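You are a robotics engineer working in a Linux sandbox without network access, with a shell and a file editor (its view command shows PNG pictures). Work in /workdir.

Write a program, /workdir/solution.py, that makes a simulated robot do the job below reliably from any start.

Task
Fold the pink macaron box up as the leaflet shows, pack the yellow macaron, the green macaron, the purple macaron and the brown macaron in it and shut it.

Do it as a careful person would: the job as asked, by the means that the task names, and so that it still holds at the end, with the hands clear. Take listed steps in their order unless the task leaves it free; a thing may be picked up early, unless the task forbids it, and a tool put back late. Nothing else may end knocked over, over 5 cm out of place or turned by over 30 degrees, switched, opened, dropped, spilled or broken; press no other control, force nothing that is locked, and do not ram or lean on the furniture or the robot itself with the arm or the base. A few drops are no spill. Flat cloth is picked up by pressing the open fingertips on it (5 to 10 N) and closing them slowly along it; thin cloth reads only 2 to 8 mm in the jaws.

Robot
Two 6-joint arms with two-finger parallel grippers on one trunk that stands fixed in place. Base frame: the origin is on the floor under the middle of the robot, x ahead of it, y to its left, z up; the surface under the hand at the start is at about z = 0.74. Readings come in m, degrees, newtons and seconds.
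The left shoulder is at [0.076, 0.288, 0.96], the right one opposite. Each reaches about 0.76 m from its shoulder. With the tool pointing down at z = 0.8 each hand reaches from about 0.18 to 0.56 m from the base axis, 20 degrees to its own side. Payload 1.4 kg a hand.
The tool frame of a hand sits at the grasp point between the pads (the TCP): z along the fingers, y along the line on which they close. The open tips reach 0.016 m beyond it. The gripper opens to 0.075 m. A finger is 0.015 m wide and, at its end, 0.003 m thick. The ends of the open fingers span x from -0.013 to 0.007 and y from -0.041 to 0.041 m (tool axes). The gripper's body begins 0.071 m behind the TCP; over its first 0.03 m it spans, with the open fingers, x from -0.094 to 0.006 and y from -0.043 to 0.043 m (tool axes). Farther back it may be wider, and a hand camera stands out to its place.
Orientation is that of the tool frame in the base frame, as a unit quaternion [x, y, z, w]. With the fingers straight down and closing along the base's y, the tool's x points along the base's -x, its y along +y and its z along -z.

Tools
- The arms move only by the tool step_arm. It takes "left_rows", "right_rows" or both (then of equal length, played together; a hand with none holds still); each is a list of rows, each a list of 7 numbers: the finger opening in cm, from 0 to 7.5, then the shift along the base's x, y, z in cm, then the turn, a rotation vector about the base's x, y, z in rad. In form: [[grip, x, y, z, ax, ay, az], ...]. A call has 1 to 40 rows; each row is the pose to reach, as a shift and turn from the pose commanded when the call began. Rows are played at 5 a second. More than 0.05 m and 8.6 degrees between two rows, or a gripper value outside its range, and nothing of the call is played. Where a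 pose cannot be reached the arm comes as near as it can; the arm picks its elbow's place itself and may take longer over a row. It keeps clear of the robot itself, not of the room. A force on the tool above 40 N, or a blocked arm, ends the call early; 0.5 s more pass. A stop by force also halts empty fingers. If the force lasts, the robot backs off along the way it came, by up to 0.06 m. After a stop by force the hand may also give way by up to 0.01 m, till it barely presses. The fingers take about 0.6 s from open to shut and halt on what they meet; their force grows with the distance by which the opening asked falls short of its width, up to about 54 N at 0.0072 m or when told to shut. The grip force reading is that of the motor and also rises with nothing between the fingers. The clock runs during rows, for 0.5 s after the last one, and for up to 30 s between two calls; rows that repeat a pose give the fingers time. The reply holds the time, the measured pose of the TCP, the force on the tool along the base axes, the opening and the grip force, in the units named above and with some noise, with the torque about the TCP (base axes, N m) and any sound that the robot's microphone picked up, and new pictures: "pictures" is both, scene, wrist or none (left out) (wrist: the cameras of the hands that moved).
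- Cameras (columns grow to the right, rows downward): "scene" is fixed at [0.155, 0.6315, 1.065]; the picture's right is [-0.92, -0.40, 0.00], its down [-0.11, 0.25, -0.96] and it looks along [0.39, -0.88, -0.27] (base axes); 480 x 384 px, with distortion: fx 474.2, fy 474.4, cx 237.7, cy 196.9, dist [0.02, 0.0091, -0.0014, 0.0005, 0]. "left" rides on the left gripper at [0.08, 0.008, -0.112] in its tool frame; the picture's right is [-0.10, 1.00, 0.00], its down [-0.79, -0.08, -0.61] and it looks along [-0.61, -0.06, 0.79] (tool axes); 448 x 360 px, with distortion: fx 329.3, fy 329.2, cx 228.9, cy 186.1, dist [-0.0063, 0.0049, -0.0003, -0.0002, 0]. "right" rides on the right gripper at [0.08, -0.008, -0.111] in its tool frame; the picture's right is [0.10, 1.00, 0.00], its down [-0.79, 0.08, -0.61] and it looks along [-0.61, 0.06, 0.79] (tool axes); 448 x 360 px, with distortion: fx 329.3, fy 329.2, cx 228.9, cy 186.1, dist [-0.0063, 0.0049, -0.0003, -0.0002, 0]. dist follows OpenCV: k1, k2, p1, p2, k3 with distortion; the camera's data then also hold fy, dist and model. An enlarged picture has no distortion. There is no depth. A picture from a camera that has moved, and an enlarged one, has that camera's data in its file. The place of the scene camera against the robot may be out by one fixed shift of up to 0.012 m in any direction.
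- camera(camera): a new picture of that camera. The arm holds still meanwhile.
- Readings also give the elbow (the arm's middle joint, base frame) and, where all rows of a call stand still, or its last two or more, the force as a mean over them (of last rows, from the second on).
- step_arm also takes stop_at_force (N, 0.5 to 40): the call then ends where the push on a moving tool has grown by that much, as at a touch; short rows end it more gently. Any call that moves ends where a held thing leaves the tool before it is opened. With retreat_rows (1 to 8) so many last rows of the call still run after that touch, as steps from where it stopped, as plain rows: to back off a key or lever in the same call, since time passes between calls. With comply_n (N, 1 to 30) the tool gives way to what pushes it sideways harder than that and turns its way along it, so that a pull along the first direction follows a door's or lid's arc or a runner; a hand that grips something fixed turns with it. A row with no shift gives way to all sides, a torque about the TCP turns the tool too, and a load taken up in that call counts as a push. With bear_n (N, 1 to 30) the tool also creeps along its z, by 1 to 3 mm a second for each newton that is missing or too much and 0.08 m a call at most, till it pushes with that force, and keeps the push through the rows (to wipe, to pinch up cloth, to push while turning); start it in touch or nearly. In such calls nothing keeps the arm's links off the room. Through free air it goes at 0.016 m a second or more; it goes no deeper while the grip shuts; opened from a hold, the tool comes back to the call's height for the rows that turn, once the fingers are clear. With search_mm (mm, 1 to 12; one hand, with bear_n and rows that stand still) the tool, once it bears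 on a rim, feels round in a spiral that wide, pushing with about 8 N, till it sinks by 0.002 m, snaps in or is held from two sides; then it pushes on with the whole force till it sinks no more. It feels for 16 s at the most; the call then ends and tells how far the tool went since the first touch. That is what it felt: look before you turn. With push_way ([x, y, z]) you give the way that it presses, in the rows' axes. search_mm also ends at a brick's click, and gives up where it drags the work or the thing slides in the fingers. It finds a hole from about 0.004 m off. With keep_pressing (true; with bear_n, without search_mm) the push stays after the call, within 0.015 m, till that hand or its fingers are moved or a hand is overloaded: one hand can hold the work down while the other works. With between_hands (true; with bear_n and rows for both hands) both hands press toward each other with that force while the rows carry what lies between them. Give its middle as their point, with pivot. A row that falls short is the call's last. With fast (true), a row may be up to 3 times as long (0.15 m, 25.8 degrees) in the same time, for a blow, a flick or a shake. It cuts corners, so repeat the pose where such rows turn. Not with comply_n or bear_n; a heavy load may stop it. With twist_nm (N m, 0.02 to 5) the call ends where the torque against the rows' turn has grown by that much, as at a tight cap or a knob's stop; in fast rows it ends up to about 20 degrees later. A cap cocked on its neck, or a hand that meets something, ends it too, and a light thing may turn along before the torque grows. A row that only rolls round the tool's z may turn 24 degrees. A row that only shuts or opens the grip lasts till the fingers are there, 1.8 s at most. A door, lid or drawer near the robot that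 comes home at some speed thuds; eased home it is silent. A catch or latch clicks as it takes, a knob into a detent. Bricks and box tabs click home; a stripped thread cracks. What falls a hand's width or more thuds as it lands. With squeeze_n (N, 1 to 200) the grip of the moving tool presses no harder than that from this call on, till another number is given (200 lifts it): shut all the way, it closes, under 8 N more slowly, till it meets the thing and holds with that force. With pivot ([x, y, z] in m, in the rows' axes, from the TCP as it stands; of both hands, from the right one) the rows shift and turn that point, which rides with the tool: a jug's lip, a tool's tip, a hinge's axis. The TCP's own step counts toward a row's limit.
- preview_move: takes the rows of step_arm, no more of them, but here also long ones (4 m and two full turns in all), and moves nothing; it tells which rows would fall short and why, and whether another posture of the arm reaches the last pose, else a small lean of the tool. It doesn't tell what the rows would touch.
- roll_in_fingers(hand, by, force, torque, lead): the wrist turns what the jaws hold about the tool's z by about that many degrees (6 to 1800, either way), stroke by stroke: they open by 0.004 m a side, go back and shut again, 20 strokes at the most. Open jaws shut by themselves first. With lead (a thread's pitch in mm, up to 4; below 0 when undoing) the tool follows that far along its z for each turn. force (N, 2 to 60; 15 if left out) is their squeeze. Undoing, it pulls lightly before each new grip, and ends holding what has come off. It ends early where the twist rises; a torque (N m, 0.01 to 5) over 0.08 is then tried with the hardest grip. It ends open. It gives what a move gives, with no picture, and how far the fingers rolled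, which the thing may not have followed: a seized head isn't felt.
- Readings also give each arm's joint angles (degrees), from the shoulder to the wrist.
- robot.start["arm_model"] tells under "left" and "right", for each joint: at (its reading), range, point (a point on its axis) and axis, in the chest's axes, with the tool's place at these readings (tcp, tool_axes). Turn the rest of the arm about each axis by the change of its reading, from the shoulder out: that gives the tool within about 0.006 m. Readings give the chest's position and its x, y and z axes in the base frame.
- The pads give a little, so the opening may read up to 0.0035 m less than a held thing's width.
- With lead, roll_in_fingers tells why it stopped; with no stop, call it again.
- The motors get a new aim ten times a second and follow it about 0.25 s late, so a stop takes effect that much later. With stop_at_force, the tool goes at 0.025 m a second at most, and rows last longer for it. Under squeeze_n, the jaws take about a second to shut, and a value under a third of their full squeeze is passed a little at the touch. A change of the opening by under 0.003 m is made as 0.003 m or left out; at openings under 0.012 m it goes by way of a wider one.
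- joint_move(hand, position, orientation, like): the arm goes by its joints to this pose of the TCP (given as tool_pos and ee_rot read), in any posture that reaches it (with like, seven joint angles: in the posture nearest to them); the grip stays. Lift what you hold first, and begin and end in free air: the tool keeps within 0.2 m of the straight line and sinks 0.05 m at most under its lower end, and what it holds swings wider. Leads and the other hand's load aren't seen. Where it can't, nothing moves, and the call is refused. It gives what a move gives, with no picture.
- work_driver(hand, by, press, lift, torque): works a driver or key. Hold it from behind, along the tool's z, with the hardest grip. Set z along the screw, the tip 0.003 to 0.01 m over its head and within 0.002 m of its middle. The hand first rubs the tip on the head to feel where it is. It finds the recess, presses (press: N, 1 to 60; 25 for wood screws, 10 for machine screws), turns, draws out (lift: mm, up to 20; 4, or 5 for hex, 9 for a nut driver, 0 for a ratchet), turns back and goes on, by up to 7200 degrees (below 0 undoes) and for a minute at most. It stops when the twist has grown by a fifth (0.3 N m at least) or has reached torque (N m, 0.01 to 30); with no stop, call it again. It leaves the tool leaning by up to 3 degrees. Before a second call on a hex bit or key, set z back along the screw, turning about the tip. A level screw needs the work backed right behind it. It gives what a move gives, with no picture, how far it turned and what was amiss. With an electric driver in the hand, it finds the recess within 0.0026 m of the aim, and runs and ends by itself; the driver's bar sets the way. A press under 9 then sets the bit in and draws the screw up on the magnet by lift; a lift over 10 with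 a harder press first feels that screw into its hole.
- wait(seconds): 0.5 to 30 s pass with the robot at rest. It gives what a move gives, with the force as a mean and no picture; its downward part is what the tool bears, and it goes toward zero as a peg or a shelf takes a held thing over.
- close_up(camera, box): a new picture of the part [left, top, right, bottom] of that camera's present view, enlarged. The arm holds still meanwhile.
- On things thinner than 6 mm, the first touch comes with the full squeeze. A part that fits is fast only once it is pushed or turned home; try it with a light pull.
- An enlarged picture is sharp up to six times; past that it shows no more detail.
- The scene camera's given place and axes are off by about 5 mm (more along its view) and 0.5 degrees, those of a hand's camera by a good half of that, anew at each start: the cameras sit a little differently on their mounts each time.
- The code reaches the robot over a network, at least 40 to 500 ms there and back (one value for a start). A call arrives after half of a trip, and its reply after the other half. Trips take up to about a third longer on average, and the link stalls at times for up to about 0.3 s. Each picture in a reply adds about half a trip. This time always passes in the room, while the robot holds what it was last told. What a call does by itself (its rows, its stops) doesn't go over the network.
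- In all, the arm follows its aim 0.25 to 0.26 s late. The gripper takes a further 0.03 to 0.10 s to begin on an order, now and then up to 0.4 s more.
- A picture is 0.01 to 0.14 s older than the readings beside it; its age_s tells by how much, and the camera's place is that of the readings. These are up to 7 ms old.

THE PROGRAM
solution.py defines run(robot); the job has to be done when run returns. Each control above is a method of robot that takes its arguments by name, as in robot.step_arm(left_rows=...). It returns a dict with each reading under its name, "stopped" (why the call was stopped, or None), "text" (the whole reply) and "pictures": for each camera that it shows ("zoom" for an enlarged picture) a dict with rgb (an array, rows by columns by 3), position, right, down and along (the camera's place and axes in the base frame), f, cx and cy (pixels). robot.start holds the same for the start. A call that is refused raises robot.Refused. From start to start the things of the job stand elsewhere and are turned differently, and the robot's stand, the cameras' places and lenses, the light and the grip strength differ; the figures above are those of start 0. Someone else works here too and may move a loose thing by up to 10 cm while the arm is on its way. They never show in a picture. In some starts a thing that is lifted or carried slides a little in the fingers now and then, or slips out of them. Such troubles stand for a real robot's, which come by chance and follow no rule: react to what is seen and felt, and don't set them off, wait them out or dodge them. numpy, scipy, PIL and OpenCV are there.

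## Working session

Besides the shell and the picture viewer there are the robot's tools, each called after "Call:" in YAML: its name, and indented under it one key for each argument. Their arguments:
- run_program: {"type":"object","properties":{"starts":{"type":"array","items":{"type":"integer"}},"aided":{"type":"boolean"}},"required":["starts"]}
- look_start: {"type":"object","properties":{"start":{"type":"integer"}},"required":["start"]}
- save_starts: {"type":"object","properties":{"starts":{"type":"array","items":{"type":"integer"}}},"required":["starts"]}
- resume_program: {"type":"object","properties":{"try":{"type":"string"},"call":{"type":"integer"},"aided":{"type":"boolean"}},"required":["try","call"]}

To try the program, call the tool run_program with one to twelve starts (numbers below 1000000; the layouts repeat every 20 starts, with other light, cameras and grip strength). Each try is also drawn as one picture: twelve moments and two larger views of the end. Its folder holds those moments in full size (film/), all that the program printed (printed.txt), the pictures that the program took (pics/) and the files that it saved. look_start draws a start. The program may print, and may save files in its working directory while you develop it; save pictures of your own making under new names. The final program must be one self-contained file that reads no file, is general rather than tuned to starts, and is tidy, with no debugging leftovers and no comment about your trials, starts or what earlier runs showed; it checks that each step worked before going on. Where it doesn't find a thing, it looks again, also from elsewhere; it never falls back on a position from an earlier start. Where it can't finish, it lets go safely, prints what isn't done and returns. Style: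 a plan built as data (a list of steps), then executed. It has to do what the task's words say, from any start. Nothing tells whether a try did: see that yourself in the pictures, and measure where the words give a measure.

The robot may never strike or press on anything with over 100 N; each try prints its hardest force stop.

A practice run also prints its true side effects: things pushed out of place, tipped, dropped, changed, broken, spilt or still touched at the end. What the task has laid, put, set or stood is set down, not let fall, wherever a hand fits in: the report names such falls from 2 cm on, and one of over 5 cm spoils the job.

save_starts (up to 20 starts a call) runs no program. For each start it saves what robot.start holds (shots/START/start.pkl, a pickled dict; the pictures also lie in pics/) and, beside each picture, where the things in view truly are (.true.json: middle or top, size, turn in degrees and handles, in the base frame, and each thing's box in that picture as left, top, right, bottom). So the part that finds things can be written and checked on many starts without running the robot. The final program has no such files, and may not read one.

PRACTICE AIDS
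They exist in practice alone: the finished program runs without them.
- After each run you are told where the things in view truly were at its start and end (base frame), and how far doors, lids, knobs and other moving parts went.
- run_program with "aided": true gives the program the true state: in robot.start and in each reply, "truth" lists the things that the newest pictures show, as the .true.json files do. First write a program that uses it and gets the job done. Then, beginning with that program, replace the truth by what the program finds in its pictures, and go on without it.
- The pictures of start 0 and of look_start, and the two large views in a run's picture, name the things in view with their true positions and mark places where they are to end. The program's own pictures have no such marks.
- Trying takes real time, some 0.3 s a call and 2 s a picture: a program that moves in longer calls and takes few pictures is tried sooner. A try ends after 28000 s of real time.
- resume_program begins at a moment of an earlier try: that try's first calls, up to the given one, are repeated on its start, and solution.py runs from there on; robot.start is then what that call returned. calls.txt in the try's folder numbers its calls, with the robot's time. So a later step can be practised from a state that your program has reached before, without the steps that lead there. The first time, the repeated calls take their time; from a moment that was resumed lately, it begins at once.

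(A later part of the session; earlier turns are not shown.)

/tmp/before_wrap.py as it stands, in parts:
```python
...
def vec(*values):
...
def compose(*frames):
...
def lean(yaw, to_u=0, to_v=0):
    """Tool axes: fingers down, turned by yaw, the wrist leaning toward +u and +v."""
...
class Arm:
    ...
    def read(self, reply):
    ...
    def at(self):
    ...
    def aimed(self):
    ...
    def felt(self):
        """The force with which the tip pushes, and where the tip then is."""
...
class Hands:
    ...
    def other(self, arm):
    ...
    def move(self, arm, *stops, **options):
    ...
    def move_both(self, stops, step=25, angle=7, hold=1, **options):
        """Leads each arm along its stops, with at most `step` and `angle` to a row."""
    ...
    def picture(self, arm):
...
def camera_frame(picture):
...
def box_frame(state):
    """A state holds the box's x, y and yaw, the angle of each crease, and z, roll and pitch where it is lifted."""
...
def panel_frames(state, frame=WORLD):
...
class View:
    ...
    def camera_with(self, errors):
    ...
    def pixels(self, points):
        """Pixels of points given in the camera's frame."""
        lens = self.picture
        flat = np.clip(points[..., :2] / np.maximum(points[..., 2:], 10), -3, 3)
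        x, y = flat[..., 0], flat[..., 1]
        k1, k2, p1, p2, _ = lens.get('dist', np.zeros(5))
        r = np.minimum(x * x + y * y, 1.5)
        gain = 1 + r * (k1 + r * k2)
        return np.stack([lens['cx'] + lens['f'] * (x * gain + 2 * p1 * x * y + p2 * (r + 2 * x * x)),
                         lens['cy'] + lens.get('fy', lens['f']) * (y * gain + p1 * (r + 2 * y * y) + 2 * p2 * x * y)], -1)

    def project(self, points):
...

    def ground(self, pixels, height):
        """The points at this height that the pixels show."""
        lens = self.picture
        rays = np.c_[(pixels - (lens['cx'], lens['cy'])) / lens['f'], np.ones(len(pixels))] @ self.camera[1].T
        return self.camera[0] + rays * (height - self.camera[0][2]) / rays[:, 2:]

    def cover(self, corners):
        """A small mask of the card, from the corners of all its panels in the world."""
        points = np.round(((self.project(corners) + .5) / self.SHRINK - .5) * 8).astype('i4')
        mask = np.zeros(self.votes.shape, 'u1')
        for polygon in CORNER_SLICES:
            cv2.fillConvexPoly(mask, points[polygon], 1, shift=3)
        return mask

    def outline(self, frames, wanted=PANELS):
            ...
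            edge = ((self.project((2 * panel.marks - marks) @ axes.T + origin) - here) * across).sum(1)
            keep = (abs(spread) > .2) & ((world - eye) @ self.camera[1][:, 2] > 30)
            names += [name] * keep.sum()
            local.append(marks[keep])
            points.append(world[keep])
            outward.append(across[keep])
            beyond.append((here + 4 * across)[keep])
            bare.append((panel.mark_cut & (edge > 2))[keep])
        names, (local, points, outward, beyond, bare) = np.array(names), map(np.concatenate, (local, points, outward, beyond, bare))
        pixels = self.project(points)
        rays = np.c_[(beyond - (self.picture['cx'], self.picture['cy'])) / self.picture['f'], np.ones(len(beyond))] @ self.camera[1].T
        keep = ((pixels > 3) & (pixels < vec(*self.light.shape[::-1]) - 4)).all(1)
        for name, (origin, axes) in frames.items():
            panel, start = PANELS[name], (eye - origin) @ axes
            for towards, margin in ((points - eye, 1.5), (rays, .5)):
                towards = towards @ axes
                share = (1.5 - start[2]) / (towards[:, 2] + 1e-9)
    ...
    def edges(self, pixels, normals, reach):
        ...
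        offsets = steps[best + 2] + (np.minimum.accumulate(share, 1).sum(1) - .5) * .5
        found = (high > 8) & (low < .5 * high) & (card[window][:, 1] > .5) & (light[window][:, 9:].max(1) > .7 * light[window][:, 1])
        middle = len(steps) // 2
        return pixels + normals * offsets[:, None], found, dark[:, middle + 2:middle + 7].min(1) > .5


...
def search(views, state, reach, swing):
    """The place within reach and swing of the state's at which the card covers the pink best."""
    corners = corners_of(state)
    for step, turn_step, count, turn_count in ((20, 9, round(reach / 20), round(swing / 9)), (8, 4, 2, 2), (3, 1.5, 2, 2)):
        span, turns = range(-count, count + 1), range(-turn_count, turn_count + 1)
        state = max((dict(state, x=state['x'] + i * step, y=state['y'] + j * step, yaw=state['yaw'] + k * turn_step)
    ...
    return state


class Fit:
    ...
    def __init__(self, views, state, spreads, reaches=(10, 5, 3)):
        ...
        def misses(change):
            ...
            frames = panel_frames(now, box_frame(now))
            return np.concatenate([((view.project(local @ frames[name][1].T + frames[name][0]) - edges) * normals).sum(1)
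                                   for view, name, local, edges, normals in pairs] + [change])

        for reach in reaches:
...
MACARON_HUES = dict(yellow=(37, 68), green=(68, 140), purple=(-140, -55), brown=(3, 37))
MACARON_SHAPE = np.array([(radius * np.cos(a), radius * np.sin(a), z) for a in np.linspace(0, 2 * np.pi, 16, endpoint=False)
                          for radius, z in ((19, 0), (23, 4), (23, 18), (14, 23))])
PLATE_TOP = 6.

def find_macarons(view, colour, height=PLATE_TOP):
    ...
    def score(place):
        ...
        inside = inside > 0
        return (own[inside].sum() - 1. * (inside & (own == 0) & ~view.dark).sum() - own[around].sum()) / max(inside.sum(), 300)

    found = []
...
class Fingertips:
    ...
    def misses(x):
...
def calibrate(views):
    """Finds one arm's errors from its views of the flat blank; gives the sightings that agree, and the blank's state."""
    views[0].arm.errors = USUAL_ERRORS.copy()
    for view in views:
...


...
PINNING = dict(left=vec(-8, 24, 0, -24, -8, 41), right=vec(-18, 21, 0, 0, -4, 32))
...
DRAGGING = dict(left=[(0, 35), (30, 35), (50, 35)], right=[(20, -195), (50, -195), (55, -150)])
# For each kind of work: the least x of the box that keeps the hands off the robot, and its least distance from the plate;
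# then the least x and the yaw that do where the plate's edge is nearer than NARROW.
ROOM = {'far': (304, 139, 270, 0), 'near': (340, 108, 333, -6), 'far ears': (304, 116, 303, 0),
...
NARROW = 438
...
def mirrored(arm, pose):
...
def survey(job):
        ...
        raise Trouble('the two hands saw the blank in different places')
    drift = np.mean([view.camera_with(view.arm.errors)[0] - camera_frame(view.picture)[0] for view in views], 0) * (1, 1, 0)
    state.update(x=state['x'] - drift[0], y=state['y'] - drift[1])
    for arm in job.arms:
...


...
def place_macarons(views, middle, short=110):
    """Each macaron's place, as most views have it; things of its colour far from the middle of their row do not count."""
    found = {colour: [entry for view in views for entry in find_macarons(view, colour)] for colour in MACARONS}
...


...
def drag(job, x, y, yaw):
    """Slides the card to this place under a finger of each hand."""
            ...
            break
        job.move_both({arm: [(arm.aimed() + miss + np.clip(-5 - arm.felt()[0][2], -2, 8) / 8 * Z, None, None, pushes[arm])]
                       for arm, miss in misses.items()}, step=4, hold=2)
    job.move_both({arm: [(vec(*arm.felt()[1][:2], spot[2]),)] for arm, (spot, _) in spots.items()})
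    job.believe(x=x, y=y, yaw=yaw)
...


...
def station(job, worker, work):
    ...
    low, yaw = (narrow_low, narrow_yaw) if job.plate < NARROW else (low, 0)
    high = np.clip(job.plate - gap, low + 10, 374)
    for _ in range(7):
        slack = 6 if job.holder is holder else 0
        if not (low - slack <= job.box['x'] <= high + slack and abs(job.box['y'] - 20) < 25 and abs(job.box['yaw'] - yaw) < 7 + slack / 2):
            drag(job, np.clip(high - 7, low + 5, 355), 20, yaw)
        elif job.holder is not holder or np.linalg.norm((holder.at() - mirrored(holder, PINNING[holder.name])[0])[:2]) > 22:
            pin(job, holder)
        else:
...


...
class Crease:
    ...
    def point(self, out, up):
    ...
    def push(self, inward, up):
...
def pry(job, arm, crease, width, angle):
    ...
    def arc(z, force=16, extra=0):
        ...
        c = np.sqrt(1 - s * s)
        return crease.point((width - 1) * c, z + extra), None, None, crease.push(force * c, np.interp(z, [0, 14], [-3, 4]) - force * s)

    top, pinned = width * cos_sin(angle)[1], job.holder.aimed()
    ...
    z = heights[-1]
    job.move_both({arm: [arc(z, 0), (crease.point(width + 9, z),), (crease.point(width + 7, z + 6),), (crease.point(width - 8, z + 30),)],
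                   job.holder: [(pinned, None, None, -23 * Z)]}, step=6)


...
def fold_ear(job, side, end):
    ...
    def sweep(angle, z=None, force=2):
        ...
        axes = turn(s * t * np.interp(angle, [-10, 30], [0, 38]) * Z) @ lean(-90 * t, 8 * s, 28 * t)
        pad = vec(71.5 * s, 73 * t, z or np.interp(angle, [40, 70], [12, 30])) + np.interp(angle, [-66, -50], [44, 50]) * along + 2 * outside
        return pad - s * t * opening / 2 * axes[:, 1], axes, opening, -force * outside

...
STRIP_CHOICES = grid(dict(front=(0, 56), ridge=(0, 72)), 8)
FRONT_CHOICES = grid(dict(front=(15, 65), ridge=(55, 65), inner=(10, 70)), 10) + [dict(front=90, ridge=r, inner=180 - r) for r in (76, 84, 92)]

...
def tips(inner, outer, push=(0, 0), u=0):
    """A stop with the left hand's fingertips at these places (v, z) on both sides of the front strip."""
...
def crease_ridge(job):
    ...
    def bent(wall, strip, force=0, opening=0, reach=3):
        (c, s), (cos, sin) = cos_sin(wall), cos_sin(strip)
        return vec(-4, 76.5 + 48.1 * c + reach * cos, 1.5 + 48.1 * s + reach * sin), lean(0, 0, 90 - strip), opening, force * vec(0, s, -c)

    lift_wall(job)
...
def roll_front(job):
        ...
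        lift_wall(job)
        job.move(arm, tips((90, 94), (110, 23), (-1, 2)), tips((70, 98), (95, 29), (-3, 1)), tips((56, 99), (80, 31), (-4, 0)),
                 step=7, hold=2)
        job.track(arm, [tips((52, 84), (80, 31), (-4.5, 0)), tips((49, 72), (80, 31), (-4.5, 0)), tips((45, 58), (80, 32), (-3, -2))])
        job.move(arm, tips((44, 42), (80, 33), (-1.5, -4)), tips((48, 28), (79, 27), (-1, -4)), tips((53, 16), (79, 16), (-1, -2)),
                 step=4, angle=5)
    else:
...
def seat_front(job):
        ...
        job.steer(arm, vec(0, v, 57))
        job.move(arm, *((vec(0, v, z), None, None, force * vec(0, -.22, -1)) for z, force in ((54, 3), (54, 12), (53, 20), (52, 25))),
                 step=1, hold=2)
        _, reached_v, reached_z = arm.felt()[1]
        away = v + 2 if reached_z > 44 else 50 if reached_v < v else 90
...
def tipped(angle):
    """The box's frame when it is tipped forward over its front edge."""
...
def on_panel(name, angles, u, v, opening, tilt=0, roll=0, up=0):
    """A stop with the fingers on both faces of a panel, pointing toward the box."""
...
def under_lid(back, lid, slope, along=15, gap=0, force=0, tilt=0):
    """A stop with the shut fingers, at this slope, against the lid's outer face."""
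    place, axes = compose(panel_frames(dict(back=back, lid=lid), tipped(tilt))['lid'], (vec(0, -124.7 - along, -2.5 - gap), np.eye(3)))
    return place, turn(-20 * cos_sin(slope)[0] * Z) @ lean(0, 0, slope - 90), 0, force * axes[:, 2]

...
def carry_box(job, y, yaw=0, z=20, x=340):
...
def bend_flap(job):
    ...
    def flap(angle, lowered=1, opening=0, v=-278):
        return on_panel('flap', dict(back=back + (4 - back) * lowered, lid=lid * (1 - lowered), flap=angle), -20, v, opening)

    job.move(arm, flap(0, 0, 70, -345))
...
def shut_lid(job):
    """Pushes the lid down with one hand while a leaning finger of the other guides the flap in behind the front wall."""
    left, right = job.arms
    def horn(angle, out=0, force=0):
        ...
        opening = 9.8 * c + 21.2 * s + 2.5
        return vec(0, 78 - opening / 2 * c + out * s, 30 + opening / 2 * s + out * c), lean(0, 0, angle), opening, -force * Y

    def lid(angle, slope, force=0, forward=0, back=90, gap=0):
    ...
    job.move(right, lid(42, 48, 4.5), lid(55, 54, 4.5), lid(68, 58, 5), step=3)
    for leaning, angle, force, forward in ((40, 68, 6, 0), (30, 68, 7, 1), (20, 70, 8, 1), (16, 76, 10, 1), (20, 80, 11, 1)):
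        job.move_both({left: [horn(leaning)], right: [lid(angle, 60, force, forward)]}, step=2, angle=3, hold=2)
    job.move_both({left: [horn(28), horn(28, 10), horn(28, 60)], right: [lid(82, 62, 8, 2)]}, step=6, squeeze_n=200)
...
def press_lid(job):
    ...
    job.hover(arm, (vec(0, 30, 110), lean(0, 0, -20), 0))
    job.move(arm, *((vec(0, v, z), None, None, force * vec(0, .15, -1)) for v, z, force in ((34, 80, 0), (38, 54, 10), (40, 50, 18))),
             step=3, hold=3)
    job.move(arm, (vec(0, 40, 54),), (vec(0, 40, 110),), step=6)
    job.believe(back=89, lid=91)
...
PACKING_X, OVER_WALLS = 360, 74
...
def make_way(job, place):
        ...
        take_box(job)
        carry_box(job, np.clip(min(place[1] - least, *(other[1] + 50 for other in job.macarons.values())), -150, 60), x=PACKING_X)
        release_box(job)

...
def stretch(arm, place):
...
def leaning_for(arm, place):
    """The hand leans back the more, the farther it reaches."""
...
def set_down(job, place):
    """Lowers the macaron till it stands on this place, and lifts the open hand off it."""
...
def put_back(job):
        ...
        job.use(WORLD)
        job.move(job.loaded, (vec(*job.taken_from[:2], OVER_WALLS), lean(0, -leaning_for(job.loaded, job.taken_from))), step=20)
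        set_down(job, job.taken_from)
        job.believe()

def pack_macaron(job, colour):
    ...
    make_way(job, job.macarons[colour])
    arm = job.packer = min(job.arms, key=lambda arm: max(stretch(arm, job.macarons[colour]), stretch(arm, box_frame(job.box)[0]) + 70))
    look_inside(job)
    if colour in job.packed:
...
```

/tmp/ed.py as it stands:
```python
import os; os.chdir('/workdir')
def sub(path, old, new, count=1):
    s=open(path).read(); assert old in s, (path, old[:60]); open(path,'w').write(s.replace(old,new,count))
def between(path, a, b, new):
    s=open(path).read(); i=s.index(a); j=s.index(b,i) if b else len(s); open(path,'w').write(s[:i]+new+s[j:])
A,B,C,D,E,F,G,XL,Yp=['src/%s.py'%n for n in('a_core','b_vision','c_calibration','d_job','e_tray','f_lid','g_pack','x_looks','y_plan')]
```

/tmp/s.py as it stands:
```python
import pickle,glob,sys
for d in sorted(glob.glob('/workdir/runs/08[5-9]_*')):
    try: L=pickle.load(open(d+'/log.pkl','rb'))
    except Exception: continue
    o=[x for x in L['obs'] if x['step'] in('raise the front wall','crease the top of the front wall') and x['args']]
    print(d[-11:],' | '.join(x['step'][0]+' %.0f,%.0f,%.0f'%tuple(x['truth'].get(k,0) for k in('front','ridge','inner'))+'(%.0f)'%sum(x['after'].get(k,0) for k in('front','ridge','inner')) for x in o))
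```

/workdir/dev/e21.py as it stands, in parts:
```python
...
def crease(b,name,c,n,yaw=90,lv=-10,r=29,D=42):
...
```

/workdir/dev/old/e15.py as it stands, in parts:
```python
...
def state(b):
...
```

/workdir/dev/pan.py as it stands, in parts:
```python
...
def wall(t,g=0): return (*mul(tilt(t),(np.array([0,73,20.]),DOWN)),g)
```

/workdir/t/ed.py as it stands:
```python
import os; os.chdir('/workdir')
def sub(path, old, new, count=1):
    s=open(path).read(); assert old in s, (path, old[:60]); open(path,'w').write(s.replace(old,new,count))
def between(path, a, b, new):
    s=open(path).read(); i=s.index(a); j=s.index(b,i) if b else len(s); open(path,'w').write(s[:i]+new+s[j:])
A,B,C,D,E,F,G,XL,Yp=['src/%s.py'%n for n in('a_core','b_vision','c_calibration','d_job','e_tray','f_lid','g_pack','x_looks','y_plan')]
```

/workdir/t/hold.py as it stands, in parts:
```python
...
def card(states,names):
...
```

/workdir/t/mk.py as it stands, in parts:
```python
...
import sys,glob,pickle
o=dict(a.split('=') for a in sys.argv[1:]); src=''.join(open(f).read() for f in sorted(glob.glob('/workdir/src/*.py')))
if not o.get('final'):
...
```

```bash
cd /workdir/t; cat > /tmp/e9.py <<'E'
exec(open('/workdir/t/ed.py').read())
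sub(B,"        names, (local, points, outward, beyond, bare) = np.array(names), map(np.concatenate, (local, points, outward, beyond, bare))\n",
"        names = np.array(names)\n        local, points, outward, beyond, bare = map(np.concatenate, (local, points, outward, beyond, bare))\n")
sub(B,"        rays = np.c_[(beyond - (self.picture['cx'], self.picture['cy'])) / self.picture['f'], np.ones(len(beyond))] @ self.camera[1].T\n","        rays = self.rays(beyond)\n")
between(B,"    def ground(self, pixels, height):","    def cover(self",'''    def rays(self, pixels):
        lens = self.picture
        return np.c_[(pixels - (lens['cx'], lens['cy'])) / lens['f'], np.ones(len(pixels))] @ self.camera[1].T

    def ground(self, pixels, height):
        """The points at this height that the pixels show."""
        rays = self.rays(pixels)
        return self.camera[0] + rays * (height - self.camera[0][2]) / rays[:, 2:]

''')
sub(B,"""        return np.stack([lens['cx'] + lens['f'] * (x * gain + 2 * p1 * x * y + p2 * (r + 2 * x * x)),
                         lens['cy'] + lens.get('fy', lens['f']) * (y * gain + p1 * (r + 2 * y * y) + 2 * p2 * x * y)], -1)
""","""        x, y = x * gain + 2 * p1 * x * y + p2 * (r + 2 * x * x), y * gain + p1 * (r + 2 * y * y) + 2 * p2 * x * y
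        return np.stack([lens['cx'] + lens['f'] * x, lens['cy'] + lens.get('fy', lens['f']) * y], -1)
""")
sub(B,"        found = (high > 8) & (low < .5 * high) & (card[window][:, 1] > .5) & (light[window][:, 9:].max(1) > .7 * light[window][:, 1])\n",
"        bright = light[window][:, 9:].max(1) > .7 * light[window][:, 1]\n        found = (high > 8) & (low < .5 * high) & (card[window][:, 1] > .5) & bright\n")
sub(B,"    for step, turn_step, count, turn_count in ((20, 9, round(reach / 20), round(swing / 9)), (8, 4, 2, 2), (3, 1.5, 2, 2)):\n",
"    rounds = (20, 9, round(reach / 20), round(swing / 9)), (8, 4, 2, 2), (3, 1.5, 2, 2)\n    for step, turn_step, count, turn_count in rounds:\n")
sub(B,"""            return np.concatenate([((view.project(local @ frames[name][1].T + frames[name][0]) - edges) * normals).sum(1)
                                   for view, name, local, edges, normals in pairs] + [change])
""","""            gaps = [((view.project(local @ frames[name][1].T + frames[name][0]) - edges) * normals).sum(1)
                    for view, name, local, edges, normals in pairs]
            return np.concatenate(gaps + [change])
""")
sub(B,"        return (own[inside].sum() - 1. * (inside & (own == 0) & ~view.dark).sum() - own[around].sum()) / max(inside.sum(), 300)\n",
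"        missing = float((inside & (own == 0) & ~view.dark).sum())\n        return (own[inside].sum() - missing - own[around].sum()) / max(inside.sum(), 300)\n")
sub(B,"""MACARON_SHAPE = np.array([(radius * np.cos(a), radius * np.sin(a), z) for a in np.linspace(0, 2 * np.pi, 16, endpoint=False)
""","""MACARON_SHAPE = np.array([(radius * np.cos(a), radius * np.sin(a), z)
                          for a in np.linspace(0, 2 * np.pi, 16, endpoint=False)
""")
sub(C,"Finds one arm's errors from its views of the flat blank; gives the sightings that agree, and the blank's state.","Finds one arm's errors from its views of the flat blank; gives the sightings that agree, and its state.")
sub(D,"""# For each kind of work: the least x of the box that keeps the hands off the robot, and its least distance from the plate;
# then the least x and the yaw that do where the plate's edge is nearer than NARROW.""","""# For each kind of work: the least x of the box that keeps the hands off the robot, and its least distance
# from the plate; then the least x and the yaw that do where the plate's edge is nearer than NARROW.""")
sub(D,"Each macaron's place, as most views have it; things of its colour far from the middle of their row do not count.","Each macaron's place, as most views have it; things far from the middle of their row do not count.")
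sub(D,"""        if not (low - slack <= job.box['x'] <= high + slack and abs(job.box['y'] - 20) < 25 and abs(job.box['yaw'] - yaw) < 7 + slack / 2):
            drag(job, np.clip(high - 7, low + 5, 355), 20, yaw)
        elif job.holder is not holder or np.linalg.norm((holder.at() - mirrored(holder, PINNING[holder.name])[0])[:2]) > 22:
""","""        in_place = low - slack <= job.box['x'] <= high + slack and abs(job.box['y'] - 20) < 25
        if not in_place or abs(job.box['yaw'] - yaw) >= 7 + slack / 2:
            drag(job, np.clip(high - 7, low + 5, 355), 20, yaw)
        elif job.holder is not holder or np.linalg.norm((holder.at() - spot)[:2]) > 22:
""")
sub(D,"""    high = np.clip(job.plate - gap, low + 10, 374)
""","""    high = np.clip(job.plate - gap, low + 10, 374)
    spot, _ = mirrored(holder, PINNING[holder.name])
""")
sub(D,"""    drift = np.mean([view.camera_with(view.arm.errors)[0] - camera_frame(view.picture)[0] for view in views], 0) * (1, 1, 0)
""","""    shifts = [view.camera_with(view.arm.errors)[0] - camera_frame(view.picture)[0] for view in views]
    drift = np.mean(shifts, 0) * (1, 1, 0)
""")
sub(D,"""        job.move_both({arm: [(arm.aimed() + miss + np.clip(-5 - arm.felt()[0][2], -2, 8) / 8 * Z, None, None, pushes[arm])]
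                       for arm, miss in misses.items()}, step=4, hold=2)
""","""        lifts = {arm: np.clip(-5 - arm.felt()[0][2], -2, 8) / 8 * Z for arm in misses}
        job.move_both({arm: [(arm.aimed() + miss + lifts[arm], None, None, pushes[arm])]
                       for arm, miss in misses.items()}, step=4, hold=2)
""")
sub(E,"""        return crease.point((width - 1) * c, z + extra), None, None, crease.push(force * c, np.interp(z, [0, 14], [-3, 4]) - force * s)
""","""        push = crease.push(force * c, np.interp(z, [0, 14], [-3, 4]) - force * s)
        return crease.point((width - 1) * c, z + extra), None, None, push
""")
sub(E,"""    job.move_both({arm: [arc(z, 0), (crease.point(width + 9, z),), (crease.point(width + 7, z + 6),), (crease.point(width - 8, z + 30),)],
                   job.holder: [(pinned, None, None, -23 * Z)]}, step=6)
""","""    away = [(crease.point(width + out, z + up),) for out, up in ((9, 0), (7, 6), (-8, 30))]
    job.move_both({arm: [arc(z, 0), *away], job.holder: [(pinned, None, None, -23 * Z)]}, step=6)
""")
sub(E,"""        pad = vec(71.5 * s, 73 * t, z or np.interp(angle, [40, 70], [12, 30])) + np.interp(angle, [-66, -50], [44, 50]) * along + 2 * outside
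""","""        hinge = vec(71.5 * s, 73 * t, z or np.interp(angle, [40, 70], [12, 30]))
        pad = hinge + np.interp(angle, [-66, -50], [44, 50]) * along + 2 * outside
""")
sub(E,"10) + [dict(front=90, ridge=r, inner=180 - r) for r in (76, 84, 92)]","10)\nFRONT_CHOICES += [dict(front=90, ridge=ridge, inner=180 - ridge) for ridge in (76, 84, 92)]")
sub(E,"""        return vec(-4, 76.5 + 48.1 * c + reach * cos, 1.5 + 48.1 * s + reach * sin), lean(0, 0, 90 - strip), opening, force * vec(0, s, -c)
""","""        place = vec(-4, 76.5 + 48.1 * c + reach * cos, 1.5 + 48.1 * s + reach * sin)
        return place, lean(0, 0, 90 - strip), opening, force * vec(0, s, -c)
""")
sub(F,"""    place, axes = compose(panel_frames(dict(back=back, lid=lid), tipped(tilt))['lid'], (vec(0, -124.7 - along, -2.5 - gap), np.eye(3)))
""","""    frame = panel_frames(dict(back=back, lid=lid), tipped(tilt))['lid']
    place, axes = compose(frame, (vec(0, -124.7 - along, -2.5 - gap), np.eye(3)))
""")
sub(F,"""        return on_panel('flap', dict(back=back + (4 - back) * lowered, lid=lid * (1 - lowered), flap=angle), -20, v, opening)
""","""        angles = dict(back=back + (4 - back) * lowered, lid=lid * (1 - lowered), flap=angle)
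        return on_panel('flap', angles, -20, v, opening)
""")
sub(F,"Pushes the lid down with one hand while a leaning finger of the other guides the flap in behind the front wall.","Pushes the lid down with one hand while a finger of the other guides the flap in behind the front wall.")
sub(F,"""        return vec(0, 78 - opening / 2 * c + out * s, 30 + opening / 2 * s + out * c), lean(0, 0, angle), opening, -force * Y
""","""        place = vec(0, 78 - opening / 2 * c + out * s, 30 + opening / 2 * s + out * c)
        return place, lean(0, 0, angle), opening, -force * Y
""")
sub(F,"""    for leaning, angle, force, forward in ((40, 68, 6, 0), (30, 68, 7, 1), (20, 70, 8, 1), (16, 76, 10, 1), (20, 80, 11, 1)):
""","""    tucking = (40, 68, 6, 0), (30, 68, 7, 1), (20, 70, 8, 1), (16, 76, 10, 1), (20, 80, 11, 1)
    for leaning, angle, force, forward in tucking:
""")
sub(F,"""    job.move(arm, *((vec(0, v, z), None, None, force * vec(0, .15, -1)) for v, z, force in ((34, 80, 0), (38, 54, 10), (40, 50, 18))),
             step=3, hold=3)
""","""    job.move(arm, *((vec(0, v, z), None, None, force * vec(0, .15, -1))
                    for v, z, force in ((34, 80, 0), (38, 54, 10), (40, 50, 18))), step=3, hold=3)
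""")
sub(E,"""        job.move(arm, *((vec(0, v, z), None, None, force * vec(0, -.22, -1)) for z, force in ((54, 3), (54, 12), (53, 20), (52, 25))),
                 step=1, hold=2)
""","""        job.move(arm, *((vec(0, v, z), None, None, force * vec(0, -.22, -1))
                        for z, force in ((54, 3), (54, 12), (53, 20), (52, 25))), step=1, hold=2)
""")
sub(E,"""tips((56, 99), (80, 31), (-4, 0)),
                 step=7, hold=2)""","""
                 tips((56, 99), (80, 31), (-4, 0)), step=7, hold=2)""")
sub(E,"""tips((53, 16), (79, 16), (-1, -2)),
                 step=4, angle=5)""","""
                 tips((53, 16), (79, 16), (-1, -2)), step=4, angle=5)""")
sub(G,"""        carry_box(job, np.clip(min(place[1] - least, *(other[1] + 50 for other in job.macarons.values())), -150, 60), x=PACKING_X)
""","""        y = min(place[1] - least, *(other[1] + 50 for other in job.macarons.values()))
        carry_box(job, np.clip(y, -150, 60), x=PACKING_X)
""")
sub(G,"""        job.move(job.loaded, (vec(*job.taken_from[:2], OVER_WALLS), lean(0, -leaning_for(job.loaded, job.taken_from))), step=20)
        set_down(job, job.taken_from)
""","""        arm, place = job.loaded, job.taken_from
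        job.move(arm, (vec(*place[:2], OVER_WALLS), lean(0, -leaning_for(arm, place))), step=20)
        set_down(job, place)
""")
sub(G,"""    arm = job.packer = min(job.arms, key=lambda arm: max(stretch(arm, job.macarons[colour]), stretch(arm, box_frame(job.box)[0]) + 70))
""","""    source, target = job.macarons[colour], box_frame(job.box)[0]
    arm = job.packer = min(job.arms, key=lambda arm: max(stretch(arm, source), stretch(arm, target) + 70))
""")
import glob,re,ast
for path in sorted(glob.glob('/workdir/src/*.py')):
    text=re.sub(r' +\n','\n',open(path).read()); before=ast.dump(ast.parse(text)); out=[]; stack=[]; doc=False
    lines=text.split('\n')
    while lines:
        l=lines.pop(0)
        if l.count('"""')%2: doc=not doc
        if doc or '"""' in l or l.lstrip().startswith('#'): out.append(l); continue
        st=list(stack); cands=[]; q=None
        for i,ch in enumerate(l):
            if q: q=None if ch==q else q
            elif ch in '\'"': q=ch
            elif ch in '([{': st.append(i)
            elif ch in ')]}': st.pop()
            elif ch==' ' and st and 45<i<=120 and (l[i-1]==',' or l[i+1:i+5]=='for ') and not re.search(r'for [\w, ]*$',l[:i]) and st[-1]+len(l)-i<=120: cands.append((len(st),l[i+1:i+5]!='for ',-i,list(st)))
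        if len(l)>120 and cands:
            _,_,i,s=min(cands); out.append(l[:-i]); stack=s; lines.insert(0,' '*s[-1]+l[-i:])
        else: out.append(l); stack=st
    new='\n'.join(out); assert ast.dump(ast.parse(new))==before; open(path,'w').write(new)
E
cp -r ../src /tmp/src_prewrap; python3 /tmp/e9.py; cd ..; awk 'length>120{print FILENAME":"FNR":"$0}' src/*.py; cd t; python3 mk.py final=1; diff /tmp/before_wrap.py ../solution.py | grep '^>' | grep -B1 -E '^> {13,}' | cut -c1-125 | head -70
```

```text
>     pixels = np.vstack([cv2.GaussianBlur(p['rgb'].astype('f4'), (0, 0), 1.5)[::4, ::4].reshape(-1, 3)
>                         for p in pictures])
--
>     for step, turn_step, count, turn_count in rounds:
>             gaps = [((view.project(local @ frames[name][1].T + frames[name][0]) - edges) * normals).sum(1)
>                     for view, name, local, edges, normals in pairs]
>             return np.concatenate(gaps + [change])
>     return [dict(zip(ranges, angles)) for angles in product(*(range(low, high + 1, step)
>                                                               for low, high in ranges.values()))]
> MACARON_SHAPE = np.array([(radius * np.cos(a), radius * np.sin(a), z)
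>                           for a in np.linspace(0, 2 * np.pi, 16, endpoint=False)
--
>         self.move(arm, (vec(*place[:2], max(place[2], height)), axes, None if arm is self.loaded else 75), (place,),
>                   step=40, angle=8)
--
>         groups = [[(score, place) for score, place in near if np.linalg.norm(place - centre) < 12]
>                   for _, centre in near]
>     paths = {arm: [compose(placed(*first + (last - first) * k), spot) for k in np.linspace(0, 1, 20)]
>              for arm, spot in spots.items()}
--
>     job.move(arm, tips((85, 88), (112, 25), (-1, 2)), tips((50, 72), (96, 36), (-3, 1)),
>              tips((28, 44), (79, 42), (-4, 0), -4), step=7)
>     job.move(arm, bent(10, 100), bent(30, 100), bent(50, 115), bent(28, 95), bent(28, 95, 0, 25),
>              bent(28, 95, 0, 25, 65), step=6)
>         job.move(arm, tips((90, 94), (110, 23), (-1, 2)), tips((70, 98), (95, 29), (-3, 1)),
>                  tips((56, 99), (80, 31), (-4, 0)), step=7, hold=2)
>         job.track(arm, [tips((52, 84), (80, 31), (-4.5, 0)), tips((49, 72), (80, 31), (-4.5, 0)),
>                         tips((45, 58), (80, 32), (-3, -2))])
>         job.move(arm, tips((44, 42), (80, 33), (-1.5, -4)), tips((48, 28), (79, 27), (-1, -4)),
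>                  tips((53, 16), (79, 16), (-1, -2)), step=4, angle=5)
>     job.move(arm, (vec(0, 73, z), None, 14, -3 * Z), (vec(0, 73, 17), None, 28), (vec(0, 73, 75),), step=8,
>              squeeze_n=200)
>         job.move(arm, *((vec(0, v, z), None, None, force * vec(0, -.22, -1))
>                         for z, force in ((54, 3), (54, 12), (53, 20), (52, 25))), step=1, hold=2)
--
>     job.move_both({right: [under_lid(back, lid, slope, force=min(back / 4, 3.5), tilt=tilt)
>                            for back, lid, slope, tilt in way],
>     job.move_both({right: [under_lid(72, 10, 28), under_lid(55, 10, 20), under_lid(42, 10, 15),
>                            under_lid(36, 10, 15, 50, 22)],
--
>     job.move(right, lid(10, 15, back=38), lid(13, 20, 1.5, back=55), lid(16, 28, 2.5, back=72), lid(19, 35, 3, back=88),
>              step=6)
--
>     job.move(arm, *((vec(0, v, z), None, None, force * vec(0, .15, -1))
>                     for v, z, force in ((34, 80, 0), (38, 54, 10), (40, 50, 18))), step=3, hold=3)
--
>     arm = job.packer = min(job.arms, key=lambda arm: max(stretch(arm, source), stretch(arm, target) + 70))
>                    partial(look_along, hand='left', scans=[grid({side: (75, 95)})]), stands([side], 84), 3,
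>                    stands([side], 0, 87))
>             Step('make room to fold', nudge_plate, look_at_plate, lambda job: job.plate > 408, 2,
>                  lambda job: job.plate < NARROW),
```

```bash
cd /workdir; wc -l solution.py; python3 -m py_compile solution.py && echo ok; python3 -m pyflakes solution.py 2>&1 | head; ls | head -50
```

```text
1882 solution.py
ok
python3.13: No module named pyflakes
__pycache__
dev
pics
runs
shots
solution.py
src
start0
t
```

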